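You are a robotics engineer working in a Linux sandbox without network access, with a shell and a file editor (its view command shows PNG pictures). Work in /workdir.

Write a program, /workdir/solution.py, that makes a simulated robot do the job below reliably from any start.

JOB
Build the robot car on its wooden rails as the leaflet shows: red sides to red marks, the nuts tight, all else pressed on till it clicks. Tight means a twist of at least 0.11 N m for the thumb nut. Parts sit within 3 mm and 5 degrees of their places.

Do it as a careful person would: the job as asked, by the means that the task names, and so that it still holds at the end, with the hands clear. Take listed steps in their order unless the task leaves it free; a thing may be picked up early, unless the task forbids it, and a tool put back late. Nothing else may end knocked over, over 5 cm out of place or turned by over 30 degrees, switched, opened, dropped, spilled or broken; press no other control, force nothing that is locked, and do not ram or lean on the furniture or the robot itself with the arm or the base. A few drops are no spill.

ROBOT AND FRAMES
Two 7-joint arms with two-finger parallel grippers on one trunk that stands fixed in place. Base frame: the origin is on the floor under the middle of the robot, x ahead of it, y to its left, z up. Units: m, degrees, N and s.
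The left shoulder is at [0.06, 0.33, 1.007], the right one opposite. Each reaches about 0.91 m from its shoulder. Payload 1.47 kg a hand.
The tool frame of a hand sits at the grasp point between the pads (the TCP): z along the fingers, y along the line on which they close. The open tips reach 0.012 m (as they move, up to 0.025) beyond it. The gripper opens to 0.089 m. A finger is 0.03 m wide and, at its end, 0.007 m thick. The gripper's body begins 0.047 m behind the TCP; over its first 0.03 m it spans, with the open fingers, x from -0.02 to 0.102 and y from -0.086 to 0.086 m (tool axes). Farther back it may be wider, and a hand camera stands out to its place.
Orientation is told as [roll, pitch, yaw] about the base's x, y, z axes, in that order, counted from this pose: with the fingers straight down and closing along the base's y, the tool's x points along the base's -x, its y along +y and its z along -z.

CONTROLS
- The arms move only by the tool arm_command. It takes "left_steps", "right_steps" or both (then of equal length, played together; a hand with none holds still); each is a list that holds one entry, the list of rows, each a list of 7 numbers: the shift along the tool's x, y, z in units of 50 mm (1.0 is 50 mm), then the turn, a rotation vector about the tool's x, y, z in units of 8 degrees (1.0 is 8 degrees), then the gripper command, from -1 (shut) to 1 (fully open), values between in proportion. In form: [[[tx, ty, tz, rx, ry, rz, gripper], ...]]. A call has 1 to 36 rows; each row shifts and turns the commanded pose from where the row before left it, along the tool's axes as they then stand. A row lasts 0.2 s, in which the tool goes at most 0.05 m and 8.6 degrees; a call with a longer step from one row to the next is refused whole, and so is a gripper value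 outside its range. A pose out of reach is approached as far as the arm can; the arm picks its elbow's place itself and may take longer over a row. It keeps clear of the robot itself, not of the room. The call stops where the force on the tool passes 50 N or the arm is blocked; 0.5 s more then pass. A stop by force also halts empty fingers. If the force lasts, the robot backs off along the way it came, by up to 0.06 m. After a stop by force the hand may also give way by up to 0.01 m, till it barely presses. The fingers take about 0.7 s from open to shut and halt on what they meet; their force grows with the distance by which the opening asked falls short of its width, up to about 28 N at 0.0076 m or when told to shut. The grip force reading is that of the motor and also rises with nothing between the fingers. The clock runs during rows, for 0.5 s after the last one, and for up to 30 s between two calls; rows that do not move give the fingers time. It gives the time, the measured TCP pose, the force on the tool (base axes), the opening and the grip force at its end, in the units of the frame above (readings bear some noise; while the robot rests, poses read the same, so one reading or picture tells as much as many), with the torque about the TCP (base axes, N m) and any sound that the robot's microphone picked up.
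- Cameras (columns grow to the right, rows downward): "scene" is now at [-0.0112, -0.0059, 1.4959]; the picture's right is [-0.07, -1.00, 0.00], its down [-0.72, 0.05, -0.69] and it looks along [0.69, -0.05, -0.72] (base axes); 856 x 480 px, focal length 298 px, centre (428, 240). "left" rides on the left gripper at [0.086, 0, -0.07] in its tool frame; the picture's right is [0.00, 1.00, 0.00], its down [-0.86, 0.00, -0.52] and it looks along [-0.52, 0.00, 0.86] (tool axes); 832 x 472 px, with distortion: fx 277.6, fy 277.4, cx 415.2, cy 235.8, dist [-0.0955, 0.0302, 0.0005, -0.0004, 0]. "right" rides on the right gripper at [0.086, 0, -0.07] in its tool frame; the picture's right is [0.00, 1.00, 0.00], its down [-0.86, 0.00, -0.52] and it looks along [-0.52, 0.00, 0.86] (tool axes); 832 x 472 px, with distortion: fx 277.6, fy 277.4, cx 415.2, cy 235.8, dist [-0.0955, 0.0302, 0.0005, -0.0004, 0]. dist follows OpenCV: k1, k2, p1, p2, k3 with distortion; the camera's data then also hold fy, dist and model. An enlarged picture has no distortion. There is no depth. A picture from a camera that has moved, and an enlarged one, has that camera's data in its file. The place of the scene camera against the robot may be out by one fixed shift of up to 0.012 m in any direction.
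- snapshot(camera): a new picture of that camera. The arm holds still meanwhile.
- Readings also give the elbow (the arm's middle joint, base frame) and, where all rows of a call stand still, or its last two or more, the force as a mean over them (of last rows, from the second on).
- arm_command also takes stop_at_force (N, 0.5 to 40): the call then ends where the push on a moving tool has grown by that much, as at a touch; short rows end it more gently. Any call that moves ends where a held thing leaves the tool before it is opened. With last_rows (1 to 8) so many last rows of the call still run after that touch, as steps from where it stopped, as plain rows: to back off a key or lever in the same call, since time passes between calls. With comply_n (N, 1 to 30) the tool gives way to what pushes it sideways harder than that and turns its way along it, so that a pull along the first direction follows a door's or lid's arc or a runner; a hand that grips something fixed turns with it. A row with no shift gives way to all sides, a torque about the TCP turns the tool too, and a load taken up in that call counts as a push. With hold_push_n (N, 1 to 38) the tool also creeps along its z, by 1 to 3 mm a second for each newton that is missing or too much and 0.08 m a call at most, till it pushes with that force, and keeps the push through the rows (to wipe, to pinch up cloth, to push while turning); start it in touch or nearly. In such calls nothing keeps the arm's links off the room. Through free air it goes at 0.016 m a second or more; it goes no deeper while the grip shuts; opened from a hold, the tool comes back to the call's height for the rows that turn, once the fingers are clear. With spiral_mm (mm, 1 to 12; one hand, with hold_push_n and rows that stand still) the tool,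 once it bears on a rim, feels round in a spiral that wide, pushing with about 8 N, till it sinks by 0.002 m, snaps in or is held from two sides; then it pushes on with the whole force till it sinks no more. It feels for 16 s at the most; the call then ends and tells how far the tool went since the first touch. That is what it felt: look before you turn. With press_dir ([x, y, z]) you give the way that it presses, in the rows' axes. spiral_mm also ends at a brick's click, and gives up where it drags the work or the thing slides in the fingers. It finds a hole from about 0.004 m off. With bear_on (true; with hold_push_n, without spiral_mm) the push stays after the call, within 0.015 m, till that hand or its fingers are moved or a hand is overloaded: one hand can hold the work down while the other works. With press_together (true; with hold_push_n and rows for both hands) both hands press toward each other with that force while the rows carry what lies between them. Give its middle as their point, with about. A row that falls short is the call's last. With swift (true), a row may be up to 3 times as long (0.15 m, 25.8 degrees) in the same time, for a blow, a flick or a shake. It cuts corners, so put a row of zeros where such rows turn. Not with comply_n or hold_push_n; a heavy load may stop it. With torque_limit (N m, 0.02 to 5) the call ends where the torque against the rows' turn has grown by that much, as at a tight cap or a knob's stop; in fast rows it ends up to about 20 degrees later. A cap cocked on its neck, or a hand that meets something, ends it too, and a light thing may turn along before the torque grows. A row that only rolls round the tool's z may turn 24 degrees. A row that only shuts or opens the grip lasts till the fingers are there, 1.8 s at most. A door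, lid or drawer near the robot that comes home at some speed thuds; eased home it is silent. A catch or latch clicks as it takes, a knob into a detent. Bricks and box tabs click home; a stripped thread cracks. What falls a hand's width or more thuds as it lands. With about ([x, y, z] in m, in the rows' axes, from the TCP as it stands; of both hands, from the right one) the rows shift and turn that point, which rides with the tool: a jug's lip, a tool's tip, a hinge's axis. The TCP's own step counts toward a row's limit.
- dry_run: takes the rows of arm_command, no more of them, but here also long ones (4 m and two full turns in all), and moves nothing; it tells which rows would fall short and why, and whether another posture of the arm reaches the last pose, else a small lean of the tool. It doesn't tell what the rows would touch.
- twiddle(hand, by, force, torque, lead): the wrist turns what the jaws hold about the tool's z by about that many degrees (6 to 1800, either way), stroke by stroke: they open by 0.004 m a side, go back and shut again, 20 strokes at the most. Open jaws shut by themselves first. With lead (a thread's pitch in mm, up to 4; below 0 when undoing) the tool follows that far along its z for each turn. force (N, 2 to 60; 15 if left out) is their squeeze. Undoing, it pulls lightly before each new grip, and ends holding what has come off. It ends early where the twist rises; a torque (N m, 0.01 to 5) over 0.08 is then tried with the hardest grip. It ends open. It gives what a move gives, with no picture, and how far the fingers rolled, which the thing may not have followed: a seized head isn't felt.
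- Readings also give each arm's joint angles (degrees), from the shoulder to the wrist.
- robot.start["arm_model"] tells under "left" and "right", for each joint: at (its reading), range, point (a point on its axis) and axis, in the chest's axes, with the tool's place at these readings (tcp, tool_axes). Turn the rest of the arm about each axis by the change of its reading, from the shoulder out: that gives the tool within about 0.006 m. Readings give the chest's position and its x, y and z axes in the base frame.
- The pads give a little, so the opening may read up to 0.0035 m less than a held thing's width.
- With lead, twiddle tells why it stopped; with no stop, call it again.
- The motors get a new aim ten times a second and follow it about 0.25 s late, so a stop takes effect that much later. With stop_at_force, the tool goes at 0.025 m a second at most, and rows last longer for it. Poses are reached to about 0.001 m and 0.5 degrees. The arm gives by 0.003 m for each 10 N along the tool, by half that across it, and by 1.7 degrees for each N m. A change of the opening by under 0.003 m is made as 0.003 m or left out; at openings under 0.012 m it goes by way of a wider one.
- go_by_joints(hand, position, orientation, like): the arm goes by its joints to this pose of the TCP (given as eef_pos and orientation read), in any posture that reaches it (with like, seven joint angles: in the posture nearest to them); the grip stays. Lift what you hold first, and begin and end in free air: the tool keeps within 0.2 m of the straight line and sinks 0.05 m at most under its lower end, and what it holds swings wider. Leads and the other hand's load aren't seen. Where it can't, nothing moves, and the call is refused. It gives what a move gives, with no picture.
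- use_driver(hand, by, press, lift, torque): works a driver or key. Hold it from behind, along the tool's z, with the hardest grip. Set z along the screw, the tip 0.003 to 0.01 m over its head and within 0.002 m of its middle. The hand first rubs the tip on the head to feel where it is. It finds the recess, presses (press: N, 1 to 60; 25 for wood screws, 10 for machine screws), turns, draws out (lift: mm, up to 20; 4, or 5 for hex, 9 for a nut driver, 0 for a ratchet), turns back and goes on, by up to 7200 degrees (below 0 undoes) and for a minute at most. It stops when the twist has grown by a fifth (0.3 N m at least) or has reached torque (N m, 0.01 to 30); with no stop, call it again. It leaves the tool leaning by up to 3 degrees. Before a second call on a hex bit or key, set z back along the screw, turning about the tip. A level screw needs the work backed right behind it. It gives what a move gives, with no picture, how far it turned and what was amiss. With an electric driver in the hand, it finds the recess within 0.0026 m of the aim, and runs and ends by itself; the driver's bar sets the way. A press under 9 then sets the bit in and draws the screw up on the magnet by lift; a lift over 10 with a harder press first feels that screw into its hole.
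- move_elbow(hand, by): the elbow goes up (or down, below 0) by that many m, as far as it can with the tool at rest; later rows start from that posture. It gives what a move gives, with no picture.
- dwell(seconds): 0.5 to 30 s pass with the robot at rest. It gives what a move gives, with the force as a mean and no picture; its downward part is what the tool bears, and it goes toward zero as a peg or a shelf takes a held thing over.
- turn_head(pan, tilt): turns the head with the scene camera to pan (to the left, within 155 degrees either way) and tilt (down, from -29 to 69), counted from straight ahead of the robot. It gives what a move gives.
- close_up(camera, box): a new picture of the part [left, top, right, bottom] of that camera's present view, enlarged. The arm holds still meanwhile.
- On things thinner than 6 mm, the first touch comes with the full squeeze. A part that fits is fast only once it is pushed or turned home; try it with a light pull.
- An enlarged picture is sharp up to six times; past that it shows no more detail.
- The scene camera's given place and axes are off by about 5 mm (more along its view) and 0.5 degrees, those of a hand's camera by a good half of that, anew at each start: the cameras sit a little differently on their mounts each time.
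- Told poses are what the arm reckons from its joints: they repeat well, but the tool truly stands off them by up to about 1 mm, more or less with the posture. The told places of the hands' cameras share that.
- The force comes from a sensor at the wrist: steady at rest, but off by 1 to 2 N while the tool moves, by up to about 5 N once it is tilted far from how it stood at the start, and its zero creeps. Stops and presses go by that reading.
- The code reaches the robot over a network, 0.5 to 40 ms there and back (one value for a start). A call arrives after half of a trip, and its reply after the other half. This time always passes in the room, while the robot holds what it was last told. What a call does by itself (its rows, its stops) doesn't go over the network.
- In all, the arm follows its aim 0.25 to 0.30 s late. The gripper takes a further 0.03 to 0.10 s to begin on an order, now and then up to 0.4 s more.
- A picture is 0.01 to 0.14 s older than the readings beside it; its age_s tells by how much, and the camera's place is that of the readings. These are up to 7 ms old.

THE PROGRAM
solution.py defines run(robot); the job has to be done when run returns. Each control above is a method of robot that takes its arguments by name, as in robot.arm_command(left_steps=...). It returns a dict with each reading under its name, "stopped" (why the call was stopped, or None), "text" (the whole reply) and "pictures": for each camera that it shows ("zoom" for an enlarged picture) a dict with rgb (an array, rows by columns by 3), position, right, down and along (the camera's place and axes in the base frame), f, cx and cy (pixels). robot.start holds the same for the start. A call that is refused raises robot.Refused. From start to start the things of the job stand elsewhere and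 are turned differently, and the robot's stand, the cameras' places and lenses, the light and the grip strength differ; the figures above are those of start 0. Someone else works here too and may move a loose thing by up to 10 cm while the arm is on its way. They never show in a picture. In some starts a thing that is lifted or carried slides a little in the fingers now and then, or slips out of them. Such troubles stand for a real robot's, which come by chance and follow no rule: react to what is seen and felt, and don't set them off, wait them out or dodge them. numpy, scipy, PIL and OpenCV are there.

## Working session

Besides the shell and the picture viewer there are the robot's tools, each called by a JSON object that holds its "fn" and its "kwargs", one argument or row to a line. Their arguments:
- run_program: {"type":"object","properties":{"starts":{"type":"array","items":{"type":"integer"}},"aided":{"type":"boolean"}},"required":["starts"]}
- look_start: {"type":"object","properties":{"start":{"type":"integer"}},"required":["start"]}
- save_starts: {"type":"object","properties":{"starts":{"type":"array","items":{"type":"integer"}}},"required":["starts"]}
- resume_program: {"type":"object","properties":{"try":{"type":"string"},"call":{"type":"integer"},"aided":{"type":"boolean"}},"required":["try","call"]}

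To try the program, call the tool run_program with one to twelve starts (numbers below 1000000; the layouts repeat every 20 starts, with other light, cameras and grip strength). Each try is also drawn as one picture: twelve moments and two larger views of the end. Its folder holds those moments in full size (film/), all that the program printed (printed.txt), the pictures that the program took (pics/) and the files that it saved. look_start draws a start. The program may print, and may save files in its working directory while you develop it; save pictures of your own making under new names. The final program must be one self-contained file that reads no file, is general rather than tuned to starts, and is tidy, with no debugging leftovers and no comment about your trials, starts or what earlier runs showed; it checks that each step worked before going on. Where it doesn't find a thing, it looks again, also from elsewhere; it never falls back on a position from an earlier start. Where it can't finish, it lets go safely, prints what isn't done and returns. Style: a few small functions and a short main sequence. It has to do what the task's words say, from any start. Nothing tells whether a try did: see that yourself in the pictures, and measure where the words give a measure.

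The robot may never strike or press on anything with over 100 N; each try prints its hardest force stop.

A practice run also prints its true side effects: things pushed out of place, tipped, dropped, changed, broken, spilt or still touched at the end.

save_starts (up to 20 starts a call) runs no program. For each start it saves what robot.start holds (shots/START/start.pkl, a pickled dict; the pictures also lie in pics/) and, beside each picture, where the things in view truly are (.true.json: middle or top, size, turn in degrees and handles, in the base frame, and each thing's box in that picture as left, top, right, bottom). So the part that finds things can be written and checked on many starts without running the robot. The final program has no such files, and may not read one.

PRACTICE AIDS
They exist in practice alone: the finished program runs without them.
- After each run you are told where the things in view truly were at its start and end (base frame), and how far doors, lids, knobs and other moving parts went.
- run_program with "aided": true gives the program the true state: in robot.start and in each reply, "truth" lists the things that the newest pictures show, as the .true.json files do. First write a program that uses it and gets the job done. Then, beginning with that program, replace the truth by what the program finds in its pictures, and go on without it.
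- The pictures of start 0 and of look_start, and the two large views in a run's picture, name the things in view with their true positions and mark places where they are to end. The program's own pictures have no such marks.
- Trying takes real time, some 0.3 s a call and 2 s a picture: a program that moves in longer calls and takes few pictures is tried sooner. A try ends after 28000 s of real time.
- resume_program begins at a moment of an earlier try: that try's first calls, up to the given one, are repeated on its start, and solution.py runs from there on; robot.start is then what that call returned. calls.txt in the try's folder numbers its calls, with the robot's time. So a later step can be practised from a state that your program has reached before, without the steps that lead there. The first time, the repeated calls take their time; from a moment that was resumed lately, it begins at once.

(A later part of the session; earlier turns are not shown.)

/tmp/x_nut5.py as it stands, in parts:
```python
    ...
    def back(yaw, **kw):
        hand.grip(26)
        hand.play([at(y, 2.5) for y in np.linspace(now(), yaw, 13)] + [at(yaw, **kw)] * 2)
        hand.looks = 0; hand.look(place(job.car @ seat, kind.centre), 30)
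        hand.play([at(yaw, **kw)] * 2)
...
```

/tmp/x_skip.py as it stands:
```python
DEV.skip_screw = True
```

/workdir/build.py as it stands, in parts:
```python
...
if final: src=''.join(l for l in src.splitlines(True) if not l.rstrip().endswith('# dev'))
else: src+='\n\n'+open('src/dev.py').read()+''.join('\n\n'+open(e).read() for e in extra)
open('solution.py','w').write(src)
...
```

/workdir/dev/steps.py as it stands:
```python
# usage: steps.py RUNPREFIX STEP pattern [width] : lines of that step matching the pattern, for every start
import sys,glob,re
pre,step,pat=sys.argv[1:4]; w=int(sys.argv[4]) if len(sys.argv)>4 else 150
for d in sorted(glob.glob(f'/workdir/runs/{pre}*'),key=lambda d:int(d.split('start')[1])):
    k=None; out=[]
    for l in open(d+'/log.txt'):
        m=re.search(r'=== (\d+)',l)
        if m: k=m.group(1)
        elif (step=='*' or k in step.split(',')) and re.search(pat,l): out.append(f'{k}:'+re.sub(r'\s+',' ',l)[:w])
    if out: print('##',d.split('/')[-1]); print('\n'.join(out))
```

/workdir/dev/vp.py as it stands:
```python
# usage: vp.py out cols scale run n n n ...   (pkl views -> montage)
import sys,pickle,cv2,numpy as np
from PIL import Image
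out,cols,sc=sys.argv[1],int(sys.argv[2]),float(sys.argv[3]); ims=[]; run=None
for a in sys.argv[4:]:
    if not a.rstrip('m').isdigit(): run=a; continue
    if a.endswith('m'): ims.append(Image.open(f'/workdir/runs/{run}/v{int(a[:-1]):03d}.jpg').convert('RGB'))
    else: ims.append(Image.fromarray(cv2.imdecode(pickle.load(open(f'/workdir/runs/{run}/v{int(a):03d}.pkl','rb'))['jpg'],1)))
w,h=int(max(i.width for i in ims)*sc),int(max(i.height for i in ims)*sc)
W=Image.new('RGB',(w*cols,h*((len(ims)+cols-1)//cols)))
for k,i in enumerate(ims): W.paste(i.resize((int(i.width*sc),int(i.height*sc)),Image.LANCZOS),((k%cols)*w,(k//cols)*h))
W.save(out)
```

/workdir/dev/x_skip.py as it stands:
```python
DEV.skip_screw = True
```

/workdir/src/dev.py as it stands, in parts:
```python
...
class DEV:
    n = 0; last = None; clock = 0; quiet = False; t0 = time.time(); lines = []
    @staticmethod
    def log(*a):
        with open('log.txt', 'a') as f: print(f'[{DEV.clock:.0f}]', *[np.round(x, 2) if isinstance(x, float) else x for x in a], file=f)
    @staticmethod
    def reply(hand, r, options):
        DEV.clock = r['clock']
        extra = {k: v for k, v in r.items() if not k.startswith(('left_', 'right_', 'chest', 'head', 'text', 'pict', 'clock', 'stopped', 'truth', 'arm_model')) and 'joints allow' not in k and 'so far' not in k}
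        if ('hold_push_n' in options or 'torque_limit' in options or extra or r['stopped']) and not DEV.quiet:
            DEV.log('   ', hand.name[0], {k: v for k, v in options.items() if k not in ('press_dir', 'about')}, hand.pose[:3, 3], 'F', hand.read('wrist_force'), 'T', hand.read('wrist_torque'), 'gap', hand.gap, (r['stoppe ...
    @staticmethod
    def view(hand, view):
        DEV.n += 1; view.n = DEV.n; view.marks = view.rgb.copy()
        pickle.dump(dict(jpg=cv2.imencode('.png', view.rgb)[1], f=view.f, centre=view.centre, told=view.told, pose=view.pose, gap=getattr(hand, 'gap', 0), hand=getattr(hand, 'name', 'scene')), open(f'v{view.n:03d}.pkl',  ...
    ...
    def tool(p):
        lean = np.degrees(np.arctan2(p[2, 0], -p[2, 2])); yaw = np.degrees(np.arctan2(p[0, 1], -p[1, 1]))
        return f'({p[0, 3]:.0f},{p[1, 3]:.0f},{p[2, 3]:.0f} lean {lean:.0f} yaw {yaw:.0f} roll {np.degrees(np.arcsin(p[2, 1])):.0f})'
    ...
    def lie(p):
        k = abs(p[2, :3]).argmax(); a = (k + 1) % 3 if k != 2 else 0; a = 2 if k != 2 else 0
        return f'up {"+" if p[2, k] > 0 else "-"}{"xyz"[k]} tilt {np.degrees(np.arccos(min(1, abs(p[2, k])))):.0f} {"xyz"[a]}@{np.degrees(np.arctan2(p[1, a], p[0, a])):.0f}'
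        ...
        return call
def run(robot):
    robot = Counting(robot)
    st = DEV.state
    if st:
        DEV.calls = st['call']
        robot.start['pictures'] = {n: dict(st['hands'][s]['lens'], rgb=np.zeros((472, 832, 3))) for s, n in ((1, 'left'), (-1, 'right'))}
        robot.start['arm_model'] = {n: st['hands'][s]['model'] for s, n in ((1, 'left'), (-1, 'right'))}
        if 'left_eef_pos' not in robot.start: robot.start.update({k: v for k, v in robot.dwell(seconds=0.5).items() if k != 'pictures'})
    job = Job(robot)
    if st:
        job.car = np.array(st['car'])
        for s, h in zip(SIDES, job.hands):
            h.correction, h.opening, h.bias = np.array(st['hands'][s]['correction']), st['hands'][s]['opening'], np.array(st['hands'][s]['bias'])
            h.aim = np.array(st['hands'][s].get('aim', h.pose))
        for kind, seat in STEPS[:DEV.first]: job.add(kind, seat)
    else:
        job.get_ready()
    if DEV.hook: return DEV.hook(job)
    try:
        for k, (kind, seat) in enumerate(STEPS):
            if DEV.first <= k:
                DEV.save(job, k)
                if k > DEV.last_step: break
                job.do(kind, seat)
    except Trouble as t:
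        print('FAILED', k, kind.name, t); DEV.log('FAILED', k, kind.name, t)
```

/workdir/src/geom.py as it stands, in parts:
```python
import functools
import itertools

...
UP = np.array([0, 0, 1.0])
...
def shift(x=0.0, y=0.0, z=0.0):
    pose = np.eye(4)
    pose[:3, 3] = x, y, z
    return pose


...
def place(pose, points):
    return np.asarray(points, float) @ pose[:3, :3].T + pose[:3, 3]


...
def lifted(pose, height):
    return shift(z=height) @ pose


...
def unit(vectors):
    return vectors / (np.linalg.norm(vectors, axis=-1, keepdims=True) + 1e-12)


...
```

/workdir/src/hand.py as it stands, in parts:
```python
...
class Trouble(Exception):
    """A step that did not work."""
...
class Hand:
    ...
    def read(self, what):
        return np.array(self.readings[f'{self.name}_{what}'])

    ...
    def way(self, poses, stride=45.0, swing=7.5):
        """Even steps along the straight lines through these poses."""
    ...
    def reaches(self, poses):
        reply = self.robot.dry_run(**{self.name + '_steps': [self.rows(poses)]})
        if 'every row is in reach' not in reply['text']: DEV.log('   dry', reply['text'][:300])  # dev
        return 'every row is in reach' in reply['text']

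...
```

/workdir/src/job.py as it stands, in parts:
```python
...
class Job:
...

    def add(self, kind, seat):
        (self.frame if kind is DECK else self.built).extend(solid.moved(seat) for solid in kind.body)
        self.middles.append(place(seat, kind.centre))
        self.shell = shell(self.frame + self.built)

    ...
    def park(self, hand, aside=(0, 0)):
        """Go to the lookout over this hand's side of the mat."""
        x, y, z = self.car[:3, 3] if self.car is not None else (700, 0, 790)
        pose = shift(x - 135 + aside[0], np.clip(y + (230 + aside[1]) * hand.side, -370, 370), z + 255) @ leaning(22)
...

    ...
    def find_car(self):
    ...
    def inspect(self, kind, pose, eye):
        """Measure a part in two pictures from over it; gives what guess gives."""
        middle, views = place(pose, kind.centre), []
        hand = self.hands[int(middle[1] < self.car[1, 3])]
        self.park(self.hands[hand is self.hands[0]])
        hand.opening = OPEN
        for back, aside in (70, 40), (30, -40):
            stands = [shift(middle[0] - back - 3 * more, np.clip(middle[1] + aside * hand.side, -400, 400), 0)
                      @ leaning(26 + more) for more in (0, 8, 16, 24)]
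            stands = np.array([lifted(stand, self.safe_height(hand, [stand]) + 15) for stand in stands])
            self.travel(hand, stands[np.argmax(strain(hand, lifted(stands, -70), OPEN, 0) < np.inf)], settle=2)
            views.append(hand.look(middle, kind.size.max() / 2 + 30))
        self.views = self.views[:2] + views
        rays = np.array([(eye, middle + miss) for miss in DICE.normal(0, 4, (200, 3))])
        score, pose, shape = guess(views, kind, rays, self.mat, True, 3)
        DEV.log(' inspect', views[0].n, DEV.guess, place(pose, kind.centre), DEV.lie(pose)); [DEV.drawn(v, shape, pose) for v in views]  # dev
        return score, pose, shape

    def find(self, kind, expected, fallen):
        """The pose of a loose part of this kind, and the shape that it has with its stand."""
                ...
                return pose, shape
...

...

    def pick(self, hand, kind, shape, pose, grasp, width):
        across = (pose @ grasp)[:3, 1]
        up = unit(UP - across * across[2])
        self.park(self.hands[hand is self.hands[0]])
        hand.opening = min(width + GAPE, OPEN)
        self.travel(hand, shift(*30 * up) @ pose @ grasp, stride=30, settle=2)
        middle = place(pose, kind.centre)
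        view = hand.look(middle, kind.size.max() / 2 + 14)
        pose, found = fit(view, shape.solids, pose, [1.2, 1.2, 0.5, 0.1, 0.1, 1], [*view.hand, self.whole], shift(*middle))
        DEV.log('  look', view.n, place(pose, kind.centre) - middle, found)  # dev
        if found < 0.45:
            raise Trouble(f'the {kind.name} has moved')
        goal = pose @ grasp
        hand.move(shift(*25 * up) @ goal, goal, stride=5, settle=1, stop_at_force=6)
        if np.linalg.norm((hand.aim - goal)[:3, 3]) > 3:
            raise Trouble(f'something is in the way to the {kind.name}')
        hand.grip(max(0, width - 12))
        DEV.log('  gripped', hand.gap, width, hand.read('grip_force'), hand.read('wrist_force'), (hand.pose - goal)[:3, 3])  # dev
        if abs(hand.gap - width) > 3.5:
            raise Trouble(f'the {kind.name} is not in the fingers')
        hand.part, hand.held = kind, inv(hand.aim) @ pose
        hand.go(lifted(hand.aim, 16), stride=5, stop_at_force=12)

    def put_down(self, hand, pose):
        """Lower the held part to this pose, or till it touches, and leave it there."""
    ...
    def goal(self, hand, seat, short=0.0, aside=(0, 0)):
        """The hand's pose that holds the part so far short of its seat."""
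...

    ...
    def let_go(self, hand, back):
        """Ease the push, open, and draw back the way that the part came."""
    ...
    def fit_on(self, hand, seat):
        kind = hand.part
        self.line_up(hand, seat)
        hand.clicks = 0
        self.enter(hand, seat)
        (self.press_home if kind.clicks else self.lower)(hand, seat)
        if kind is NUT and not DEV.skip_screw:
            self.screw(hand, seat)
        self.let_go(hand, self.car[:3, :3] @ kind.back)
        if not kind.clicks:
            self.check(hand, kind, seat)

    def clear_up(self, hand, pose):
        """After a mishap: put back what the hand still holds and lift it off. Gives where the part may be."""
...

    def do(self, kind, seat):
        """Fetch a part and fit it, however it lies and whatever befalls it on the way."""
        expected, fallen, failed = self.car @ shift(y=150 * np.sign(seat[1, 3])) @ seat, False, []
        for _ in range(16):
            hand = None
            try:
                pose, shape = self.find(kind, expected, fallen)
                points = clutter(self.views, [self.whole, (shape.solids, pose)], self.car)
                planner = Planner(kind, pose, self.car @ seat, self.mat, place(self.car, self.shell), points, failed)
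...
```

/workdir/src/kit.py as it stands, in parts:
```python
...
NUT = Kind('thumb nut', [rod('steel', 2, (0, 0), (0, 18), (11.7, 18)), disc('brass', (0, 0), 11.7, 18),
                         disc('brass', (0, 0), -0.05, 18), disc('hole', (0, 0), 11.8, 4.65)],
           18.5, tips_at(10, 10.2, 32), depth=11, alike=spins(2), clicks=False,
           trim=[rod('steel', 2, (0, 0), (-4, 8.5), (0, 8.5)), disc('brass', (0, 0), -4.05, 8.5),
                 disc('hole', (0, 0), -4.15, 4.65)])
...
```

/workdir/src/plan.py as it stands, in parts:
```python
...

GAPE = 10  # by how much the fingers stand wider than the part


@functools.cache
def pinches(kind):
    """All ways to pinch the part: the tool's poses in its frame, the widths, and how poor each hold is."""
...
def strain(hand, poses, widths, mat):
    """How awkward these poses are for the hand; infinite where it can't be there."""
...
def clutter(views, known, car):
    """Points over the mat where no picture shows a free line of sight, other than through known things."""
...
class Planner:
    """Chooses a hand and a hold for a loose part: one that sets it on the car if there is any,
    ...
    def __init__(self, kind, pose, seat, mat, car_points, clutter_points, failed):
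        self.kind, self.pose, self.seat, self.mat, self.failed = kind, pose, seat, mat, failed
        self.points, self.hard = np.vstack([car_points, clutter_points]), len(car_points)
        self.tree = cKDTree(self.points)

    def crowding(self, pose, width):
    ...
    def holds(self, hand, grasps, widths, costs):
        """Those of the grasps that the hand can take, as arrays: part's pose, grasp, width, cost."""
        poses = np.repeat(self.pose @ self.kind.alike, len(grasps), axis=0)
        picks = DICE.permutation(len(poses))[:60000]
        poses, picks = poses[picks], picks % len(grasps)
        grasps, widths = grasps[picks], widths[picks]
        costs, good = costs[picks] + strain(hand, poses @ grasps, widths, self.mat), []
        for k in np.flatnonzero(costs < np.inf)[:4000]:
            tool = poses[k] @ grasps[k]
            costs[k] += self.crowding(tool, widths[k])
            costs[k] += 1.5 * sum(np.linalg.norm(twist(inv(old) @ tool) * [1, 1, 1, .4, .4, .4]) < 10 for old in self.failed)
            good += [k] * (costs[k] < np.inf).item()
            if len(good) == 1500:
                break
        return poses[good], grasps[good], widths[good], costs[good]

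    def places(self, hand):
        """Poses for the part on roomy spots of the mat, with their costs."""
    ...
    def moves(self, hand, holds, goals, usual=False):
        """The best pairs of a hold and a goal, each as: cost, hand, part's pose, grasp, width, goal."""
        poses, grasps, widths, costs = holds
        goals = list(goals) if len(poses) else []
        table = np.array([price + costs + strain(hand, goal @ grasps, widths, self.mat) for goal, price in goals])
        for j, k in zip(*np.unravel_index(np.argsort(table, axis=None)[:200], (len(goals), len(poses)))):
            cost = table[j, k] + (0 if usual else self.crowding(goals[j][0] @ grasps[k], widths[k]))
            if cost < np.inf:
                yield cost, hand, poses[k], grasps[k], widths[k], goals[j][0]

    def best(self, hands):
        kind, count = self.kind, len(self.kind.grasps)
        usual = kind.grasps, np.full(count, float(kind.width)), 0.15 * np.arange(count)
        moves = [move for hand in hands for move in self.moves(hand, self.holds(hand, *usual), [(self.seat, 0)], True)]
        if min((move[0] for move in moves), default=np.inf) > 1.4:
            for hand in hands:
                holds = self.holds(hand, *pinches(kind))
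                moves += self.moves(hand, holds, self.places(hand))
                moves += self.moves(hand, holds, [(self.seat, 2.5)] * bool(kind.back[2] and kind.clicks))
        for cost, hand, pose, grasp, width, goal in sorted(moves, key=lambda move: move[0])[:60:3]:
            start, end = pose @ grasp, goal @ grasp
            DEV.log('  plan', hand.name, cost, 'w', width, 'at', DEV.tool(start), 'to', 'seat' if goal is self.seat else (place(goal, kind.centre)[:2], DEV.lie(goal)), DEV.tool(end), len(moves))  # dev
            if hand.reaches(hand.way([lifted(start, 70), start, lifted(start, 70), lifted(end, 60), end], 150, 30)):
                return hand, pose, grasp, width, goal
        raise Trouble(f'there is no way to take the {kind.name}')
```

View /tmp/c.png

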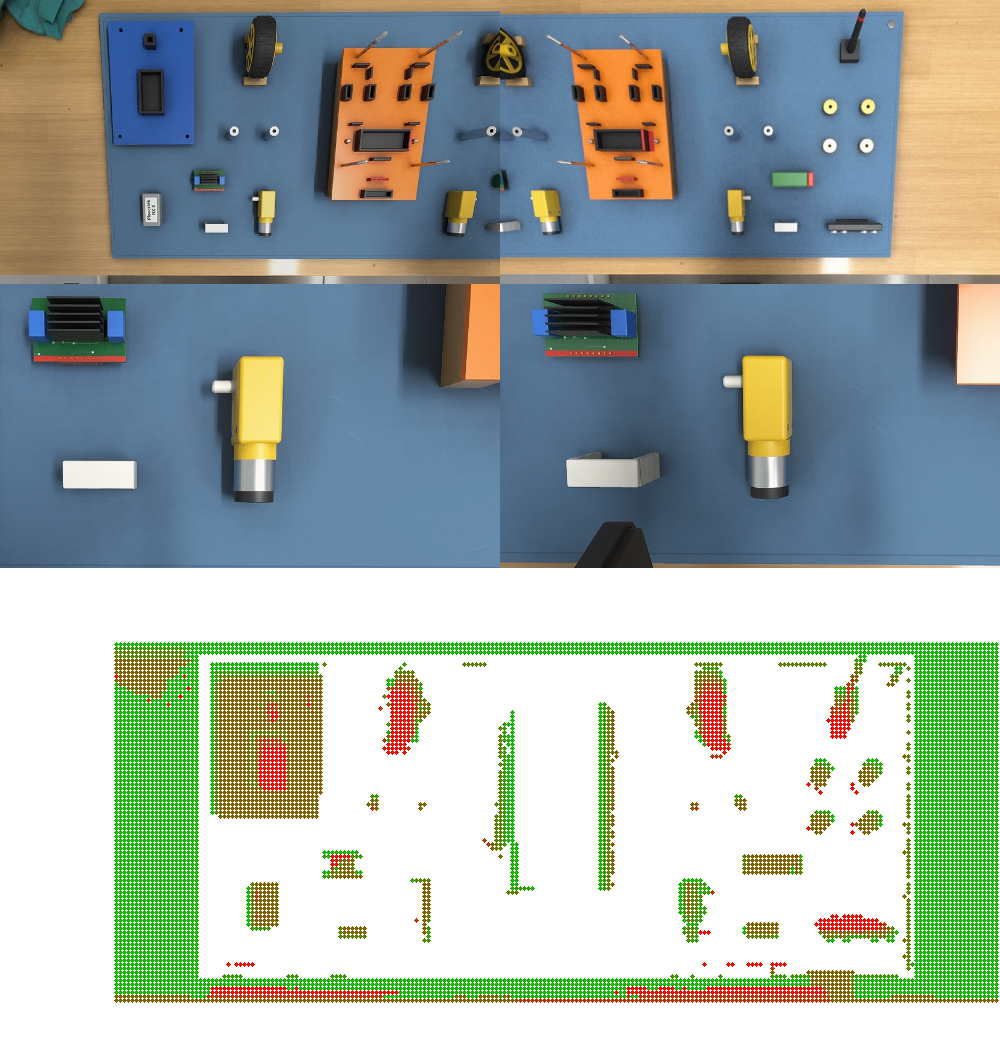

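```bash
cd /workdir; python3 - <<'E'
s=open('src/plan.py').read()
a=s.index("    def best(self, hands):")
s=s[:a]+'''    def choices(self, hands):
        """Some good moves, the best first."""
        kind, count = self.kind, len(self.kind.grasps)
        usual = kind.grasps, np.full(count, float(kind.width)), 0.15 * np.arange(count)
        moves = [move for hand in hands for move in self.moves(hand, self.holds(hand, *usual), [(self.seat, 0)], True)]
        yield from sorted((move for move in moves if move.cost < 1.6), key=lambda move: move.cost)[:12]
        for hand in hands:
            holds = self.holds(hand, *pinches(kind))
            moves += self.moves(hand, holds, self.places(hand))
            moves += self.moves(hand, holds, [(self.seat, 2.5)] * bool(kind.back[2] and kind.clicks))
        yield from sorted(moves, key=lambda move: move.cost)[:60:3]
'''
s=s.replace("""                yield cost, hand, poses[k], grasps[k], widths[k], goals[j][0]""","""                yield Move(cost, hand, poses[k], grasps[k], widths[k], goals[j][0])""")
s=s.replace('''        """The best pairs of a hold and a goal, each as: cost, hand, part's pose, grasp, width, goal."""''','''        """The best pairs of a hold and a goal."""''')
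s=s.replace("""GAPE = 10  # by how much the fingers stand wider than the part
""","""GAPE = 10  # by how much the fingers stand wider than the part
Move = collections.namedtuple('Move', 'cost hand pose grasp width goal')  # takes a part from pose to goal
""")
s=s.replace("""        costs, good = costs[picks] + strain(hand, poses @ grasps, widths, self.mat), []
""","""        costs, good = costs[picks] + strain(hand, poses @ grasps, widths, self.mat), []
        costs += max(0, hand.side * (self.middle - self.pose[1, 3])) / 400
""")
s=s.replace("""        self.tree = cKDTree(self.points)
""","""        self.tree, self.middle = cKDTree(self.points), car_points[:, 1].mean()
""")
open('src/plan.py','w').write(s)
s=open('src/geom.py').read()
s=s.replace("import functools\n","import collections\nimport functools\n")
open('src/geom.py','w').write(s)
s=open('src/job.py').read()
a=s.index("    def do(self, kind, seat):"); b=s.index("def run(robot):")
s=s[:a]+'''    def plan(self, kind, shape, pose, seat, failed):
        """The best move for this part that an arm can make."""
        points = clutter(self.views, [self.whole, (shape.solids, pose)], self.car)
        planner = Planner(kind, pose, self.car @ seat, self.mat, place(self.car, self.shell), points, failed)
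        for move in planner.choices(self.hands):
            hand, start, end = move.hand, move.pose @ move.grasp, move.goal @ move.grasp
            DEV.move(kind, move, planner.seat)  # dev
            self.park(self.other(hand))
            if hand.reaches(hand.way([lifted(start, 70), start, lifted(start, 70), lifted(end, 60), end], 150, 30)):
                return move, move.goal is planner.seat
        raise Trouble(f'there is no way to take the {kind.name}')

    def do(self, kind, seat):
        """Fetch a part and fit it, however it lies and whatever befalls it on the way."""
        pose, fallen, failed = self.car @ shift(y=150 * np.sign(seat[1, 3])) @ seat, False, []
        for _ in range(16):
            pose, shape = self.find(kind, pose, fallen)
            try:
                move, direct = self.plan(kind, shape, pose, seat, failed)
                failed.append(move.pose @ move.grasp)
                self.pick(kind, shape, move)
                failed.pop()
                if direct:
                    self.fit_on(move.hand, seat)
                    return self.add(kind, seat)
                self.put_down(move.hand, move.goal)
                pose, fallen = move.goal, True
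            except Trouble as trouble:
                DEV.log('TROUBLE', kind.name, trouble)  # dev
                for hand in self.hands:
                    fallen |= hand.part is not None
                    pose = self.clear_up(hand, pose)
                self.find_car()
        raise Trouble('too many attempts')


'''+s[b:]
s=s.replace("self.hands[hand is self.hands[0]]","self.other(hand)")
s=s.replace('''    def add(self, kind, seat):''','''    def other(self, hand):
        return self.hands[hand is self.hands[0]]

    def add(self, kind, seat):''')
s=s.replace('''    def pick(self, hand, kind, shape, pose, grasp, width):
        across''','''    def pick(self, kind, shape, move):
        _, hand, pose, grasp, width, _ = move
        across''')
s=s.replace('''        up = unit(UP - across * across[2])
        self.park(self.other(hand))
''','''        up = unit(UP - across * across[2])
''')
s=s.replace("""        if kind is NUT and not DEV.skip_screw:
""","""        if DEV.skip_screw and kind is NUT: return self.let_go(hand, UP)  # dev
        if kind is NUT:
""")
open('src/job.py','w').write(s)
s=open('src/dev.py').read()
s=s.replace("""    @staticmethod
    def drawn(""","""    @staticmethod
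    def move(kind, m, seat):
        DEV.log('  plan', m.hand.name, m.cost, 'w', m.width, 'at', DEV.tool(m.pose @ m.grasp), 'to', 'seat' if m.goal is seat else (place(m.goal, kind.centre)[:2], DEV.lie(m.goal)), DEV.tool(m.goal @ m.grasp))
    @staticmethod
    def drawn(""")
open('src/dev.py','w').write(s)
E
python3 dev/go.py 19 dev/x_skip.py
```

```text
(no output)
```

{"fn": "run_program", "kwargs": {
  "starts": [4,5]
}}

```text
start 4: the program ran to its end; ended at 1574 s after 802 calls; force stops 2, the hardest at 50 N; side effects: rv deck is still touched; picture: runs/029_start4/film.png
truly, at the start (base frame, m): gear motor middle [0.607, 0.085, 0.762], turned 177.0 degrees; gear motor middle [0.606, -0.195, 0.762], turned 3.0 degrees; long spacer middle [0.712, 0.08, 0.769], turned -90.0 degrees; long spacer middle [0.712, -0.19, 0.769], turned -90.0 degrees; long spacer middle [0.712, 0.13, 0.769], turned -90.0 degrees; long spacer middle [0.712, -0.24, 0.769], turned -90.0 degrees; upper deck middle [0.774, 0.235, 0.77], turned -90.0 degrees; motor strap middle [0.587, 0.15, 0.763], turned -90.0 degrees; motor strap middle [0.587, -0.26, 0.763], turned -90.0 degrees; green power pack middle [0.652, -0.27, 0.765], turned -90.0 degrees; motor driver unit middle [0.652, 0.16, 0.764], turned -90.0 degrees; headlight bar middle [0.586, -0.355, 0.764], turned -90.0 degrees; thumb nut middle [0.747, -0.32, 0.757], turned -90.0 degrees; thumb nut middle [0.747, -0.37, 0.757], turned -90.0 degrees; thumb nut middle [0.697, -0.32, 0.757], turned -90.0 degrees; thumb nut middle [0.697, -0.37, 0.757], turned -90.0 degrees
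truly, at the end (base frame, m): gear motor middle [0.79, -0.01, 0.762], turned 146.0 degrees; gear motor middle [0.762, -0.136, 0.795], turned -48.0 degrees; long spacer middle [0.682, -0.047, 0.802], turned -93.0 degrees; long spacer middle [0.679, -0.137, 0.802], turned -92.0 degrees; long spacer middle [0.81, -0.059, 0.802], turned -90.0 degrees; long spacer middle [0.807, -0.135, 0.802], turned -92.0 degrees; upper deck middle [0.744, -0.094, 0.827], turned -92.0 degrees; motor strap middle [0.758, 0.008, 0.757], turned -138.0 degrees; motor strap middle [0.765, -0.13, 0.797], turned -92.0 degrees; green power pack middle [0.71, -0.093, 0.799], turned -92.0 degrees; motor driver unit middle [0.675, -0.092, 0.799], turned -92.0 degrees; headlight bar middle [0.643, -0.091, 0.797], turned -92.0 degrees; thumb nut middle [0.806, -0.135, 0.833], turned -105.0 degrees; thumb nut middle [0.678, -0.137, 0.833], turned -86.0 degrees; thumb nut middle [0.914, -0.166, 0.746], turned 157.0 degrees; thumb nut middle [0.718, -0.054, 0.829], turned 89.0 degrees
FAILED 18 left wheel stopped in row 2 (right hand): the force on the tool passed its limit at 50 N (the readings are from after the stop); the commanded pose is now the measured one

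start 5: the program ran to its end; ended at 897 s after 539 calls; force stops 0; side effects: rv deck is still touched; picture: runs/029_start5/film.png
truly, at the start (base frame, m): gear motor middle [0.607, 0.085, 0.762], turned 177.0 degrees; gear motor middle [0.606, -0.195, 0.762], turned 3.0 degrees; long spacer middle [0.712, 0.08, 0.769], turned -90.0 degrees; long spacer middle [0.712, -0.19, 0.769], turned -90.0 degrees; long spacer middle [0.712, 0.13, 0.769], turned -90.0 degrees; long spacer middle [0.712, -0.24, 0.769], turned -90.0 degrees; upper deck middle [0.774, 0.235, 0.77], turned -90.0 degrees; motor strap middle [0.587, 0.15, 0.763], turned -90.0 degrees; motor strap middle [0.587, -0.26, 0.763], turned -90.0 degrees; green power pack middle [0.652, -0.27, 0.765], turned -90.0 degrees; motor driver unit middle [0.652, 0.16, 0.764], turned -90.0 degrees; headlight bar middle [0.586, -0.355, 0.764], turned -90.0 degrees; thumb nut middle [0.747, -0.32, 0.757], turned -90.0 degrees; thumb nut middle [0.747, -0.37, 0.757], turned -90.0 degrees; thumb nut middle [0.697, -0.32, 0.757], turned -90.0 degrees; thumb nut middle [0.697, -0.37, 0.757], turned -90.0 degrees
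truly, at the end (base frame, m): gear motor middle [0.756, -0.014, 0.795], turned 91.0 degrees; gear motor middle [0.757, -0.095, 0.795], turned 91.0 degrees; long spacer middle [0.673, -0.01, 0.802], turned -68.0 degrees; long spacer middle [0.673, -0.1, 0.802], turned -91.0 degrees; long spacer middle [0.801, -0.016, 0.802], turned -88.0 degrees; long spacer middle [0.801, -0.092, 0.802], turned -84.0 degrees; upper deck middle [0.737, -0.055, 0.827], turned -90.0 degrees; motor strap middle [0.758, -0.019, 0.798], turned -90.0 degrees; motor strap middle [0.759, -0.089, 0.798], turned -90.0 degrees; green power pack middle [0.703, -0.055, 0.8], turned -90.0 degrees; motor driver unit middle [0.668, -0.055, 0.799], turned -89.0 degrees; headlight bar middle [0.635, -0.055, 0.798], turned -90.0 degrees; thumb nut middle [0.801, -0.092, 0.833], turned -101.0 degrees; thumb nut middle [0.673, -0.1, 0.833], turned -105.0 degrees; thumb nut middle [0.8, -0.016, 0.833], turned -87.0 degrees; thumb nut middle [0.672, -0.01, 0.833], turned -80.0 degrees
```

```bash
cd /workdir; python3 dev/steps.py 029 '*' 'TROUBLE|FAILED|plan |dry' 170 | head -90
```

```text
## 029_start4
0:[41] plan left 0.94 w 19.0 at (606,78,790 lean 25 yaw -0 roll 0) to seat (753,-22,823 lean 25 yaw 0 roll 0) 
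1:[79] plan right 0.57 w 19.0 at (606,-191,791 lean 25 yaw -0 roll 0) to seat (752,-92,824 lean 25 yaw -0 roll 0) 
2:[120] plan left 0.63 w 31.0 at (585,148,791 lean 25 yaw 0 roll 0) to seat (754,-22,825 lean 25 yaw -0 roll -0) 
3:[164] plan right 0.06 w 31.0 at (585,-261,792 lean 25 yaw -0 roll 0) to seat (753,-92,826 lean 25 yaw 0 roll 0) 
4:[201] plan right 1.06 w 56.0 at (649,-271,789 lean 25 yaw 0 roll 0) to seat (697,-57,824 lean 25 yaw -0 roll 0) 
4:[213] TROUBLE power pack the part has slipped out of the fingers 
4:[226] plan right 0.94 w 56.0 at (651,-268,789 lean 25 yaw 0 roll 0) to seat (698,-57,824 lean 25 yaw 0 roll 0) 
5:[267] plan left 0.0 w 42.0 at (650,158,782 lean 20 yaw 0 roll 0) to seat (664,-56,818 lean 20 yaw 0 roll -0) 
6:[313] plan right 0.56 w 76.0 at (588,-356,784 lean 25 yaw -0 roll 0) to seat (633,-56,817 lean 25 yaw -0 roll 0) 
7:[357] plan left 0.14 w 12.0 at (708,128,803 lean 30 yaw -2 roll 0) to seat (795,-19,836 lean 30 yaw 0 roll 0) 
8:[399] plan right 0.0 w 12.0 at (709,-241,804 lean 30 yaw -1 roll 0) to seat (795,-95,837 lean 30 yaw -0 roll 0) 
9:[442] plan left 0.0 w 12.0 at (709,78,805 lean 30 yaw -2 roll 0) to seat (669,-12,838 lean 30 yaw -0 roll -0) 
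10:[481] plan right 0.0 w 12.0 at (709,-191,804 lean 30 yaw 2 roll 0) to seat (667,-102,837 lean 30 yaw -0 roll 0) 
11:[520] plan left 0.08 w 30.6 at (768,233,795 lean 25 yaw -0 roll 0) to seat (730,-56,852 lean 25 yaw 0 roll -0) 
12:[563] plan right 0.07 w 18.5 at (695,-321,783 lean 32 yaw -1 roll 0) to seat (796,-19,855 lean 32 yaw 0 roll 0) 
13:[609] plan right 0.01 w 18.5 at (745,-322,783 lean 32 yaw 9 roll 0) to seat (797,-94,855 lean 32 yaw -0 roll 0) 
14:[650] plan right 0.0 w 18.5 at (695,-371,784 lean 32 yaw -1 roll 0) to seat (670,-12,856 lean 32 yaw -0 roll -0) 
15:[692] plan right 0.36 w 18.5 at (745,-371,782 lean 32 yaw -2 roll 0) to seat (669,-101,854 lean 32 yaw -0 roll -0) 
16:[731] plan left 6.91 w 23.95 at (651,239,780 lean -15 yaw 0 roll 0) to (array([600., 60.]), 'up -x tilt 0 z@15') (581,55,811 lean 75 yaw 15 roll 0) 
16:[791] plan left 3.95 w 23.99 at (621,65,802 lean -15 yaw 15 roll 0) to seat (695,-56,857 lean 75 yaw -0 roll -0) 
16:[819] TROUBLE receiver the receiver and its place are not both to be seen 
16:[857] plan left 3.86 w 23.97 at (621,66,807 lean -15 yaw 15 roll 0) to seat (691,-57,860 lean 75 yaw 0 roll 0) 
16:[902] TROUBLE receiver the receiver does not click 
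16:[940] plan left 9.12 w 24.0 at (598,60,789 lean -15 yaw 16 roll -0) to (array([620., 120.]), 'up +x tilt 0 z@15') (594,113,785 lean 75 yaw 15 roll 0) 
16:[999] plan left 3.11 w 24.0 at (644,127,785 lean -15 yaw 15 roll 0) to seat (714,-57,861 lean 75 yaw 0 roll 0) 
17:[1069] plan right 0.03 w 8.0 at (814,-346,811 lean 28 yaw -0 roll 0) to seat (780,-57,883 lean 28 yaw 0 roll 0) 
18:[1111] plan left 1.15 w 62.0 at (804,103,794 lean 0 yaw 90 roll 25) to seat (772,17,807 lean 0 yaw 90 roll 25) 
18:[1155] TROUBLE left wheel the left wheel does not click 
18:[1201] plan left 0.92 w 62.0 at (808,102,794 lean 0 yaw 89 roll 25) to seat (773,8,807 lean 0 yaw 90 roll 25) 
18:[1243] TROUBLE left wheel the left wheel does not click 
18:[1287] plan left 0.93 w 62.0 at (811,102,794 lean 0 yaw 88 roll 25) to seat (775,-3,807 lean 0 yaw 90 roll 25) 
18:[1328] TROUBLE left wheel the left wheel does not click 
18:[1372] plan left 0.96 w 62.0 at (815,102,794 lean 0 yaw 87 roll 33) to seat (776,-14,807 lean 0 yaw 89 roll 33) 
18:[1413] TROUBLE left wheel the left wheel does not click 
18:[1449] plan left 3.24 w 11.95 at (819,62,811 lean 54 yaw -6 roll -0) to (array([620., 160.]), 'up +z tilt 0 x@0') (620,122,788 lean -45 yaw -90 roll 0) 
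18:[1517] plan left 0.91 w 62.0 at (616,169,795 lean 0 yaw 89 roll 25) to seat (780,-19,808 lean 0 yaw 88 roll 25) 
18:[1558] TROUBLE left wheel the left wheel does not click 
18:[1574] FAILED 18 left wheel stopped in row 2 (right hand): the force on the tool passed its limit at 50 N (the readings are from after the stop); the commanded pose is no
## 029_start5
0:[39] plan left 0.97 w 19.0 at (606,79,790 lean 25 yaw 0 roll 0) to seat (753,-21,823 lean 25 yaw -0 roll 0) 
1:[77] plan right 0.82 w 19.0 at (606,-191,790 lean 25 yaw -0 roll 0) to seat (754,-91,823 lean 25 yaw -0 roll -0) 
2:[119] plan left 0.64 w 31.0 at (585,149,791 lean 25 yaw 0 roll 0) to seat (754,-20,825 lean 25 yaw -0 roll -0) 
3:[163] plan right 0.25 w 31.0 at (585,-261,792 lean 25 yaw -0 roll 0) to seat (754,-91,826 lean 25 yaw 0 roll 0) 
4:[201] plan right 1.06 w 56.0 at (650,-270,789 lean 25 yaw -0 roll 0) to seat (698,-56,824 lean 25 yaw -0 roll -0) 
5:[244] plan left 0.0 w 42.0 at (651,159,781 lean 20 yaw 0 roll 0) to seat (665,-55,818 lean 20 yaw -0 roll -0) 
6:[292] plan right 0.43 w 76.0 at (589,-355,784 lean 25 yaw -0 roll 0) to seat (635,-55,817 lean 25 yaw -0 roll 0) 
7:[338] plan left 0.14 w 12.0 at (709,129,803 lean 30 yaw -1 roll 0) to seat (796,-18,836 lean 30 yaw -0 roll 0) 
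8:[382] plan right 0.0 w 12.0 at (710,-240,803 lean 30 yaw -5 roll 0) to seat (796,-94,836 lean 30 yaw -1 roll -0) 
9:[422] plan left 0.01 w 12.0 at (710,80,805 lean 30 yaw -14 roll 0) to seat (669,-11,838 lean 30 yaw -0 roll -0) 
10:[462] plan right 0.0 w 12.0 at (710,-191,804 lean 30 yaw 1 roll 0) to seat (668,-101,837 lean 30 yaw -0 roll 0) 
11:[499] plan left 0.08 w 30.6 at (768,234,795 lean 25 yaw -0 roll 0) to seat (730,-56,852 lean 25 yaw -0 roll -0) 
12:[540] plan right 0.08 w 18.5 at (696,-320,782 lean 32 yaw -3 roll 0) to seat (797,-19,854 lean 32 yaw -0 roll 0) 
13:[582] plan right 0.07 w 18.5 at (745,-321,782 lean 32 yaw 9 roll 0) to seat (796,-94,853 lean 32 yaw -0 roll 0) 
14:[623] plan right 0.01 w 18.5 at (696,-370,782 lean 32 yaw -7 roll 0) to seat (669,-10,854 lean 32 yaw -0 roll -0) 
15:[665] plan right 0.01 w 18.5 at (745,-371,782 lean 32 yaw 6 roll 0) to seat (669,-101,854 lean 32 yaw -0 roll -0) 
16:[706] plan left 0.97 w 24.0 at (605,239,791 lean 33 yaw 0 roll 0) to seat (716,-56,865 lean 33 yaw -0 roll -0) 
17:[750] plan right 0.03 w 8.0 at (815,-345,811 lean 28 yaw -1 roll 0) to seat (780,-57,883 lean 28 yaw -0 roll 0) 
18:[792] plan left 1.14 w 62.0 at (803,104,794 lean 0 yaw 90 roll 25) to seat (772,18,807 lean 0 yaw 90 roll 25) 
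19:[850] plan right 1.06 w 62.0 at (806,-217,793 lean -2 yaw -91 roll -22) to seat (771,-131,807 lean 0 yaw -90 roll -25) 
```

```bash
cd /workdir; python3 dev/steps.py 029_start4 16 'find|inspect|look|gripped|slid|sight|down|TROUBLE' 150 | head -24;  python3 dev/steps.py 029_start5 16 'find|inspect|look|gripped|slid|sight|down|TROUBLE' 150; python3 dev/steps.py 029_start4 18 '.' 190 | head -32;  python3 dev/steps.py 029_start5 18 '.' 190 | tail -16
```

```text
## 029_start4
16:[723] find receiver 134 0.69[613. 238. 761.] 0.34[489. 9. 761.] 0.27[ 735. -114. 761.] 0.25[528. 52. 761.] 
16:[731] inspect 136 [0.81, 0.83, 0.8] [613.1 238.43 760.67] up -z tilt 0 x@0 
16:[754] look 138 [ 0.24 -0.03 0.87] 1.0 
16:[757] gripped 24.1 23.95 28.1 [-0.2 0.9 0.1] [-0.34 0.1 0.35] 
16:[764] slid 139 [ 0.51 -0.1 -0.81 0.02 2.4 -0.12] [0.94] 
16:[767] down [ 0.19 -0.59 2.47] [0.5 0.7 0. ] 
16:[773] find receiver 140 0.80[600. 60. 773.] 0.56[548. 68. 825.] 0.54[600. 59. 773.] 0.36[507. -15. 805.] 
16:[791] inspect 142 [0.27, 0.87, 0.82] [599.63 59.74 772.59] up -x tilt 0 z@15 
16:[810] look 144 [0.56 0.05 0.85] 0.59 
16:[813] gripped 24.1 23.99 27.6 [0. 0.6 0. ] [ 0.01 0.3 -0.01] 
16:[819] slid 145 [-0.35 0.05 -0.42 0.05 0.88 -0.09] [0.5, 0.56] 
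16:[819] sight 145 car [718.35 -56.84 784.02 -0.03 -0.06 -0.12] 0.99 off [ 1.35 1.77 22.85 0.09 -0.17 0.19] 
16:[819] TROUBLE receiver the receiver and its place are not both to be seen 
16:[826] slid 146 [-0.62 0.03 -0.27 0.12 1.24 -0.12] [0.5, 0.52] 
16:[830] down [-0.64 0.46 1.11] [-0.2 1.1 0.1] 
16:[836] find receiver 149 0.82[599. 58. 774.] 0.54[541. 62. 798.] 0.53[599. 60. 774.] 0.27[489. 3. 762.] 
16:[857] inspect 151 [0.28, 0.89, 0.73] [598.51 59.52 774.1 ] up -x tilt 0 z@15 
16:[876] look 153 [ 0.39 0.28 -0.36] 0.59 
16:[880] gripped 24.1 23.97 28.3 [-0.5 0.7 -0.4] [0.01 0.31 0.36] 
16:[886] slid 154 [ 0.04 0.15 0.08 -0.38 0.77 0.3 ] [0.52, 0.56] 
16:[886] sight 154 car [718.41 -56.92 784.13 -0.01 -0.05 -0.11] 0.99 off [ 1.41 -0.2 24.27 0.43 -0.9 -0.27] 
16:[888] slid 155 [-0.05 -0.02 0.07 -0.07 -0. 0.07] [0.52, 0.59] 
16:[888] sight 155 car [718.45 -56.89 784.04 -0.04 -0.03 -0.15] 0.99 off [ 0.08 -0.17 12.48 -0.01 -0.1 -0.34] 
## 029_start5
16:[699] find receiver 127 0.62[612. 238. 761.] 0.41[487. 2. 761.] 0.32[489. 17. 761.] 0.27[ 733. -114. 761.] 
16:[706] inspect 129 [0.96, 0.9, 0.9] [613.28 238.89 760.98] up +z tilt 0 x@-180 
16:[712] look 131 [0.36 0.06 0.92] 1.0 
16:[716] gripped 24.0 24.0 28.1 [ 0.1 -1.1 0.5] [ 0.47 -0.01 0.35] 
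16:[722] slid 132 [-0.01 0.05 0.3 0.01 -0.13 0.38] [0.98] 
16:[722] sight 132 car [718.73 -56.7 783.67 -0.01 0.03 -0.04] 0.99 off [ 1.19 0.56 22.77 0.17 -0.11 -0.44] 
16:[724] slid 133 [ 0.04 0.02 -0.04 0.05 0.13 -0.01] [0.99] 
16:[724] sight 133 car [719.11 -56.72 783.74 -0.05 0.03 -0.01] 1.0 off [-0.06 0.1 13.46 0.24 -0.22 0.06] 
## 029_start4
18:[1102] find left wheel 179 0.74[811. 92. 781.] 0.42[ 811. -206. 781.] 0.26[797. 83. 781.] 0.18[490. 209. 781.] 
18:[1111] inspect 181 [0.77, 0.71, 0.69] [810.13 92. 781.47] up +z tilt 0 x@-0 
18:[1111] plan left 1.15 w 62.0 at (804,103,794 lean 0 yaw 90 roll 25) to seat (772,17,807 lean 0 yaw 90 roll 25) 
18:[1119] look 183 [-0.48 0.15 0.24] 0.92 
18:[1123] gripped 61.9 62.0 28.2 [-0.3 1. 0.6] [-0.16 0.61 0.36] 
18:[1127] slid 184 [-0.77 0.01 0.35 -0.02 0.25 0.32] [0.97] 
18:[1127] sight 184 car [718.67 -57.02 783.34 0.03 0.01 -0.03] 0.85 off [ 1.96 14.27 83.54 0.45 0.12 -0.18] 
18:[1131] slid 185 [-0.28 -0.03 -1.72 -0.01 0.46 -0.16] [0.92] 
18:[1131] sight 185 car [718.69 -55.61 782.17 -0.02 -0.02 -0.05] 0.79 off [-1.03 13.12 2.23 0.39 0.26 0.18] 
18:[1136] short [ 0.91 9.47 -1.19] 
18:[1139] l {'hold_push_n': 8} [772.42 27.57 803.11] F [-0.7 8.4 0.5] T [-0.12 0.03 -0.04] gap 61.6 {} 
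18:[1139] short [ 1.72 8.54 -1.23] 
18:[1146] r {'stop_at_force': 4} [712.9 -91.42 846. ] F [ 0.2 -0.3 -0.1] T [ 0.05 -0.05 0.03] gap 0.0 in row 7 (right hand): the force on the tool changed by as much as {} 
18:[1148] r {'hold_push_n': 15, 'bear_on': True} [713.8 -90.92 845.5 ] F [-5.7 -1.7 14.5] T [-0.06 0.03 0.02] gap 0.0 {} 
18:[1149] l {'hold_push_n': 14} [773.32 26.57 802.31] F [-3.1 13. 0.9] T [-0.09 0.08 -0.1 ] gap 61.6 {} 
18:[1151] l {'hold_push_n': 22} [774.82 25.27 802.21] F [-5. 20.3 3.1] T [-0.09 0.06 -0.14] gap 61.6 {} 
18:[1153] l {'hold_push_n': 30} [777.22 21.67 799.81] F [-1.8 27. 1. ] T [-0.01 0.06 -0.04] gap 61.6 {} 
18:[1155] l {'hold_push_n': 36} [779.32 11.67 797.21] F [ 2.1 30.6 -2.6] T [-0.01 0. 0.02] gap 61.6 {} 
18:[1155] TROUBLE left wheel the left wheel does not click 
18:[1159] l {} [799.62 73.57 810.71] F [ 0.2 0.5 -0.6] T [-0.1 0.04 -0.01] gap 61.2 {'heard': 'pop'} 
18:[1159] slid 186 [ 2.42 0.01 0.01 0.01 1.23 -0.25] [0.91] 
18:[1165] l {'stop_at_force': 2.5} [804.38 101.39 793.27] F [ 0.1 0.7 -0.3] T [-0.07 0.01 0. ] gap 61.2 in row 22 (left hand): the force on the tool changed by as much as {} 
18:[1165] down [-0.6 -0.71 0.77] [ 0.1 0.7 -0.3] 
18:[1177] car 187 0.38 [721.38 -65.08 783.95 0.08 -0.04 -0.04] 0.91 
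18:[1187] find left wheel 189 0.72[814. 91. 782.] 0.31[810. 89. 782.] 0.02[761. 19. 782.] 0.01[761. -4. 782.] 
18:[1201] inspect 191 [0.82, 0.77, 0.64] [813.71 91. 782. ] up +z tilt 0 x@-1 
18:[1201] plan left 0.92 w 62.0 at (808,102,794 lean 0 yaw 89 roll 25) to seat (773,8,807 lean 0 yaw 90 roll 25) 
18:[1208] look 193 [-0.44 0.74 -0.52] 0.88 
18:[1212] gripped 61.9 62.0 27.8 [-0.2 0.6 0.2] [ 0.25 0.71 -0.03] 
18:[1217] slid 194 [-1.15 0.01 -0.26 -0.03 0.43 0.04] [0.96] 
18:[1217] sight 194 car [720.66 -64.91 783.23 -0.03 -0.04 -0.35] 0.96 off [-0.42 13.39 84.72 0.27 -0.01 0.29] 
## 029_start5
18:[783] find left wheel 141 0.74[808. 93. 782.] 0.31[ 810. -205. 782.] 0.23[505. 106. 782.] 0.19[504. 231. 782.] 
18:[792] inspect 143 [0.78, 0.72, 0.64] [809.17 93.04 781.74] up +z tilt 0 x@0 
18:[792] plan left 1.14 w 62.0 at (803,104,794 lean 0 yaw 90 roll 25) to seat (772,18,807 lean 0 yaw 90 roll 25) 
18:[801] look 145 [ 0.81 -0.67 0. ] 0.95 
18:[805] gripped 62.0 62.0 27.7 [-0.1 -0.5 0.9] [-0.36 0.02 0.58] 
18:[809] slid 146 [-0.05 0. 0.54 0.06 -0.2 0.22] [0.95] 
18:[809] sight 146 car [720.04 -57. 783.61 -0.06 -0. -0.12] 0.93 off [ 0.26 15.66 84.19 0.2 0.36 -0.06] 
18:[813] slid 147 [-0.06 0.01 0.08 -0. 0.14 0.02] [0.93] 
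18:[813] sight 147 car [720.16 -57.04 783.99 -0.03 -0.01 -0.21] 0.68 off [-0.3 14.68 -1.67 0.22 -0.12 0.07] 
18:[817] short [-0.01 7.99 -0.73] 
18:[824] r {'stop_at_force': 4} [715.14 -92.53 846.44] F [-0.6 -0.1 0.2] T [ 0.04 -0.13 0.03] gap 0.0 in row 7 (right hand): the force on the tool changed by as much as {} 
18:[826] r {'hold_push_n': 15, 'bear_on': True} [715.34 -92.33 845.84] F [-6.1 -2.8 13.7] T [-0.06 -0.02 0.02] gap 0.0 {} 
18:[828] l {'hold_push_n': 14} [772.74 17.61 807.15] F [-5.1 13.1 2.6] T [ 0.22 0.11 -0.13] gap 61.6 {} 
18:[829] l {'hold_push_n': 22} [772.94 16.01 807.75] F [-10.8 21.7 5.5] T [ 0.32 0.18 -0.2 ] gap 62.0 {'heard': 'snap'} 
18:[829] short [ 1.35 -0.06 -0.3 ] 
```

```bash
cd /workdir; python3 dev/vp.py /tmp/m.png 3 0.7 029_start4 136m 137m 184m 185m 029_start5 147m 146m
```

```text
(no output)
```

View /tmp/m.png

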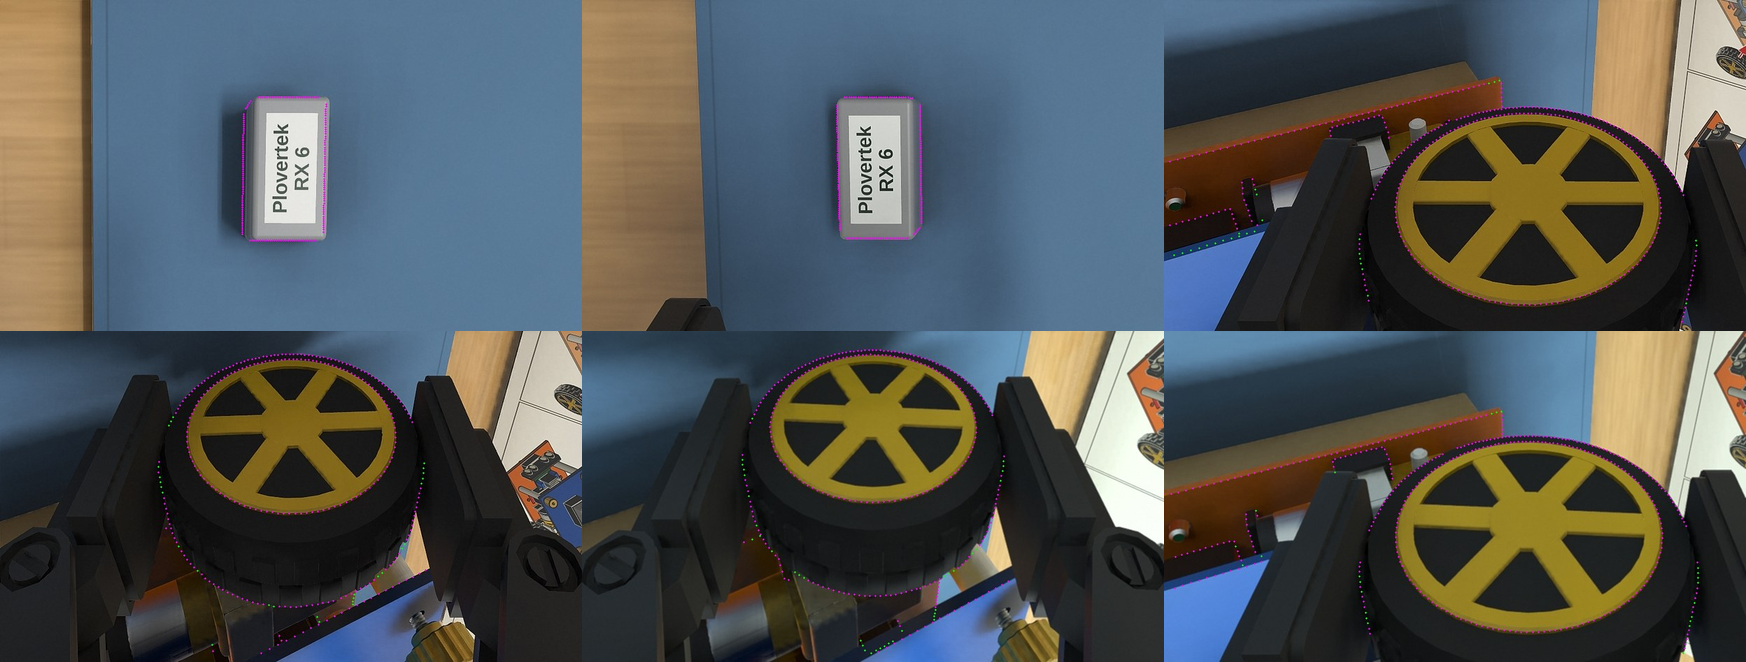

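```bash
cd /workdir
grep -n "peek\|def line_up" -A0 dev/src_024/*.py | head; sed -n '/def line_up/,/def enter/p' dev/src_024/job.py; python3 dev/steps.py 029 '*' 'inspect' 110 | awk '{print $1,$3,$4,$5,$6,$(NF-4),$(NF-3),$(NF-1)}' | tr -d '[],' | head -60 | paste - - -
```

```text
dev/src_024/job.py:165:    def line_up(self, hand, kind, held, seat):
--
dev/src_024/job.py:168:            near = self.goal(kind, held, seat, kind.depth + 3, kind.peek)
--
dev/src_024/job.py:175:                if any(kind.peek):
--
dev/src_024/kit.py:56:                 peek=(0, 0)):
--
dev/src_024/kit.py:65:        self.peek = peek  # how far aside it has to be held for the camera to see its place
--
    def line_up(self, hand, kind, held, seat):
        """Bring the held part just before its first touch with the car; gives its pose in the hand."""
        for _ in range(3):
            near = self.goal(kind, held, seat, kind.depth + 3, kind.peek)
            rise = max(self.mat + CLEAR - (near @ held)[2, 3] - kind.centre[2] + kind.size[2] / 2, 8)
            self.travel(hand, lifted(near, rise), stride=30, settle=2)
            held, seen = self.sight(hand, kind, held, seat, 2)
            if seen:
                near = self.goal(kind, held, seat, kind.depth + 3)
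                hand.go(lifted(near, rise), near, stride=10, settle=2)
                if any(kind.peek):
                    return held
                held, seen = self.sight(hand, kind, held, seat, 1)
                if seen:
                    return held
            self.park(hand)
            self.find_car([self.hands[-hand.side]])
        raise Trouble('the car is not seen under the hand')

    def enter(self, hand, kind, held, seat):awk: cmd. line:1: (FILENAME=- FNR=1) fatal: attempt to access field -2
```

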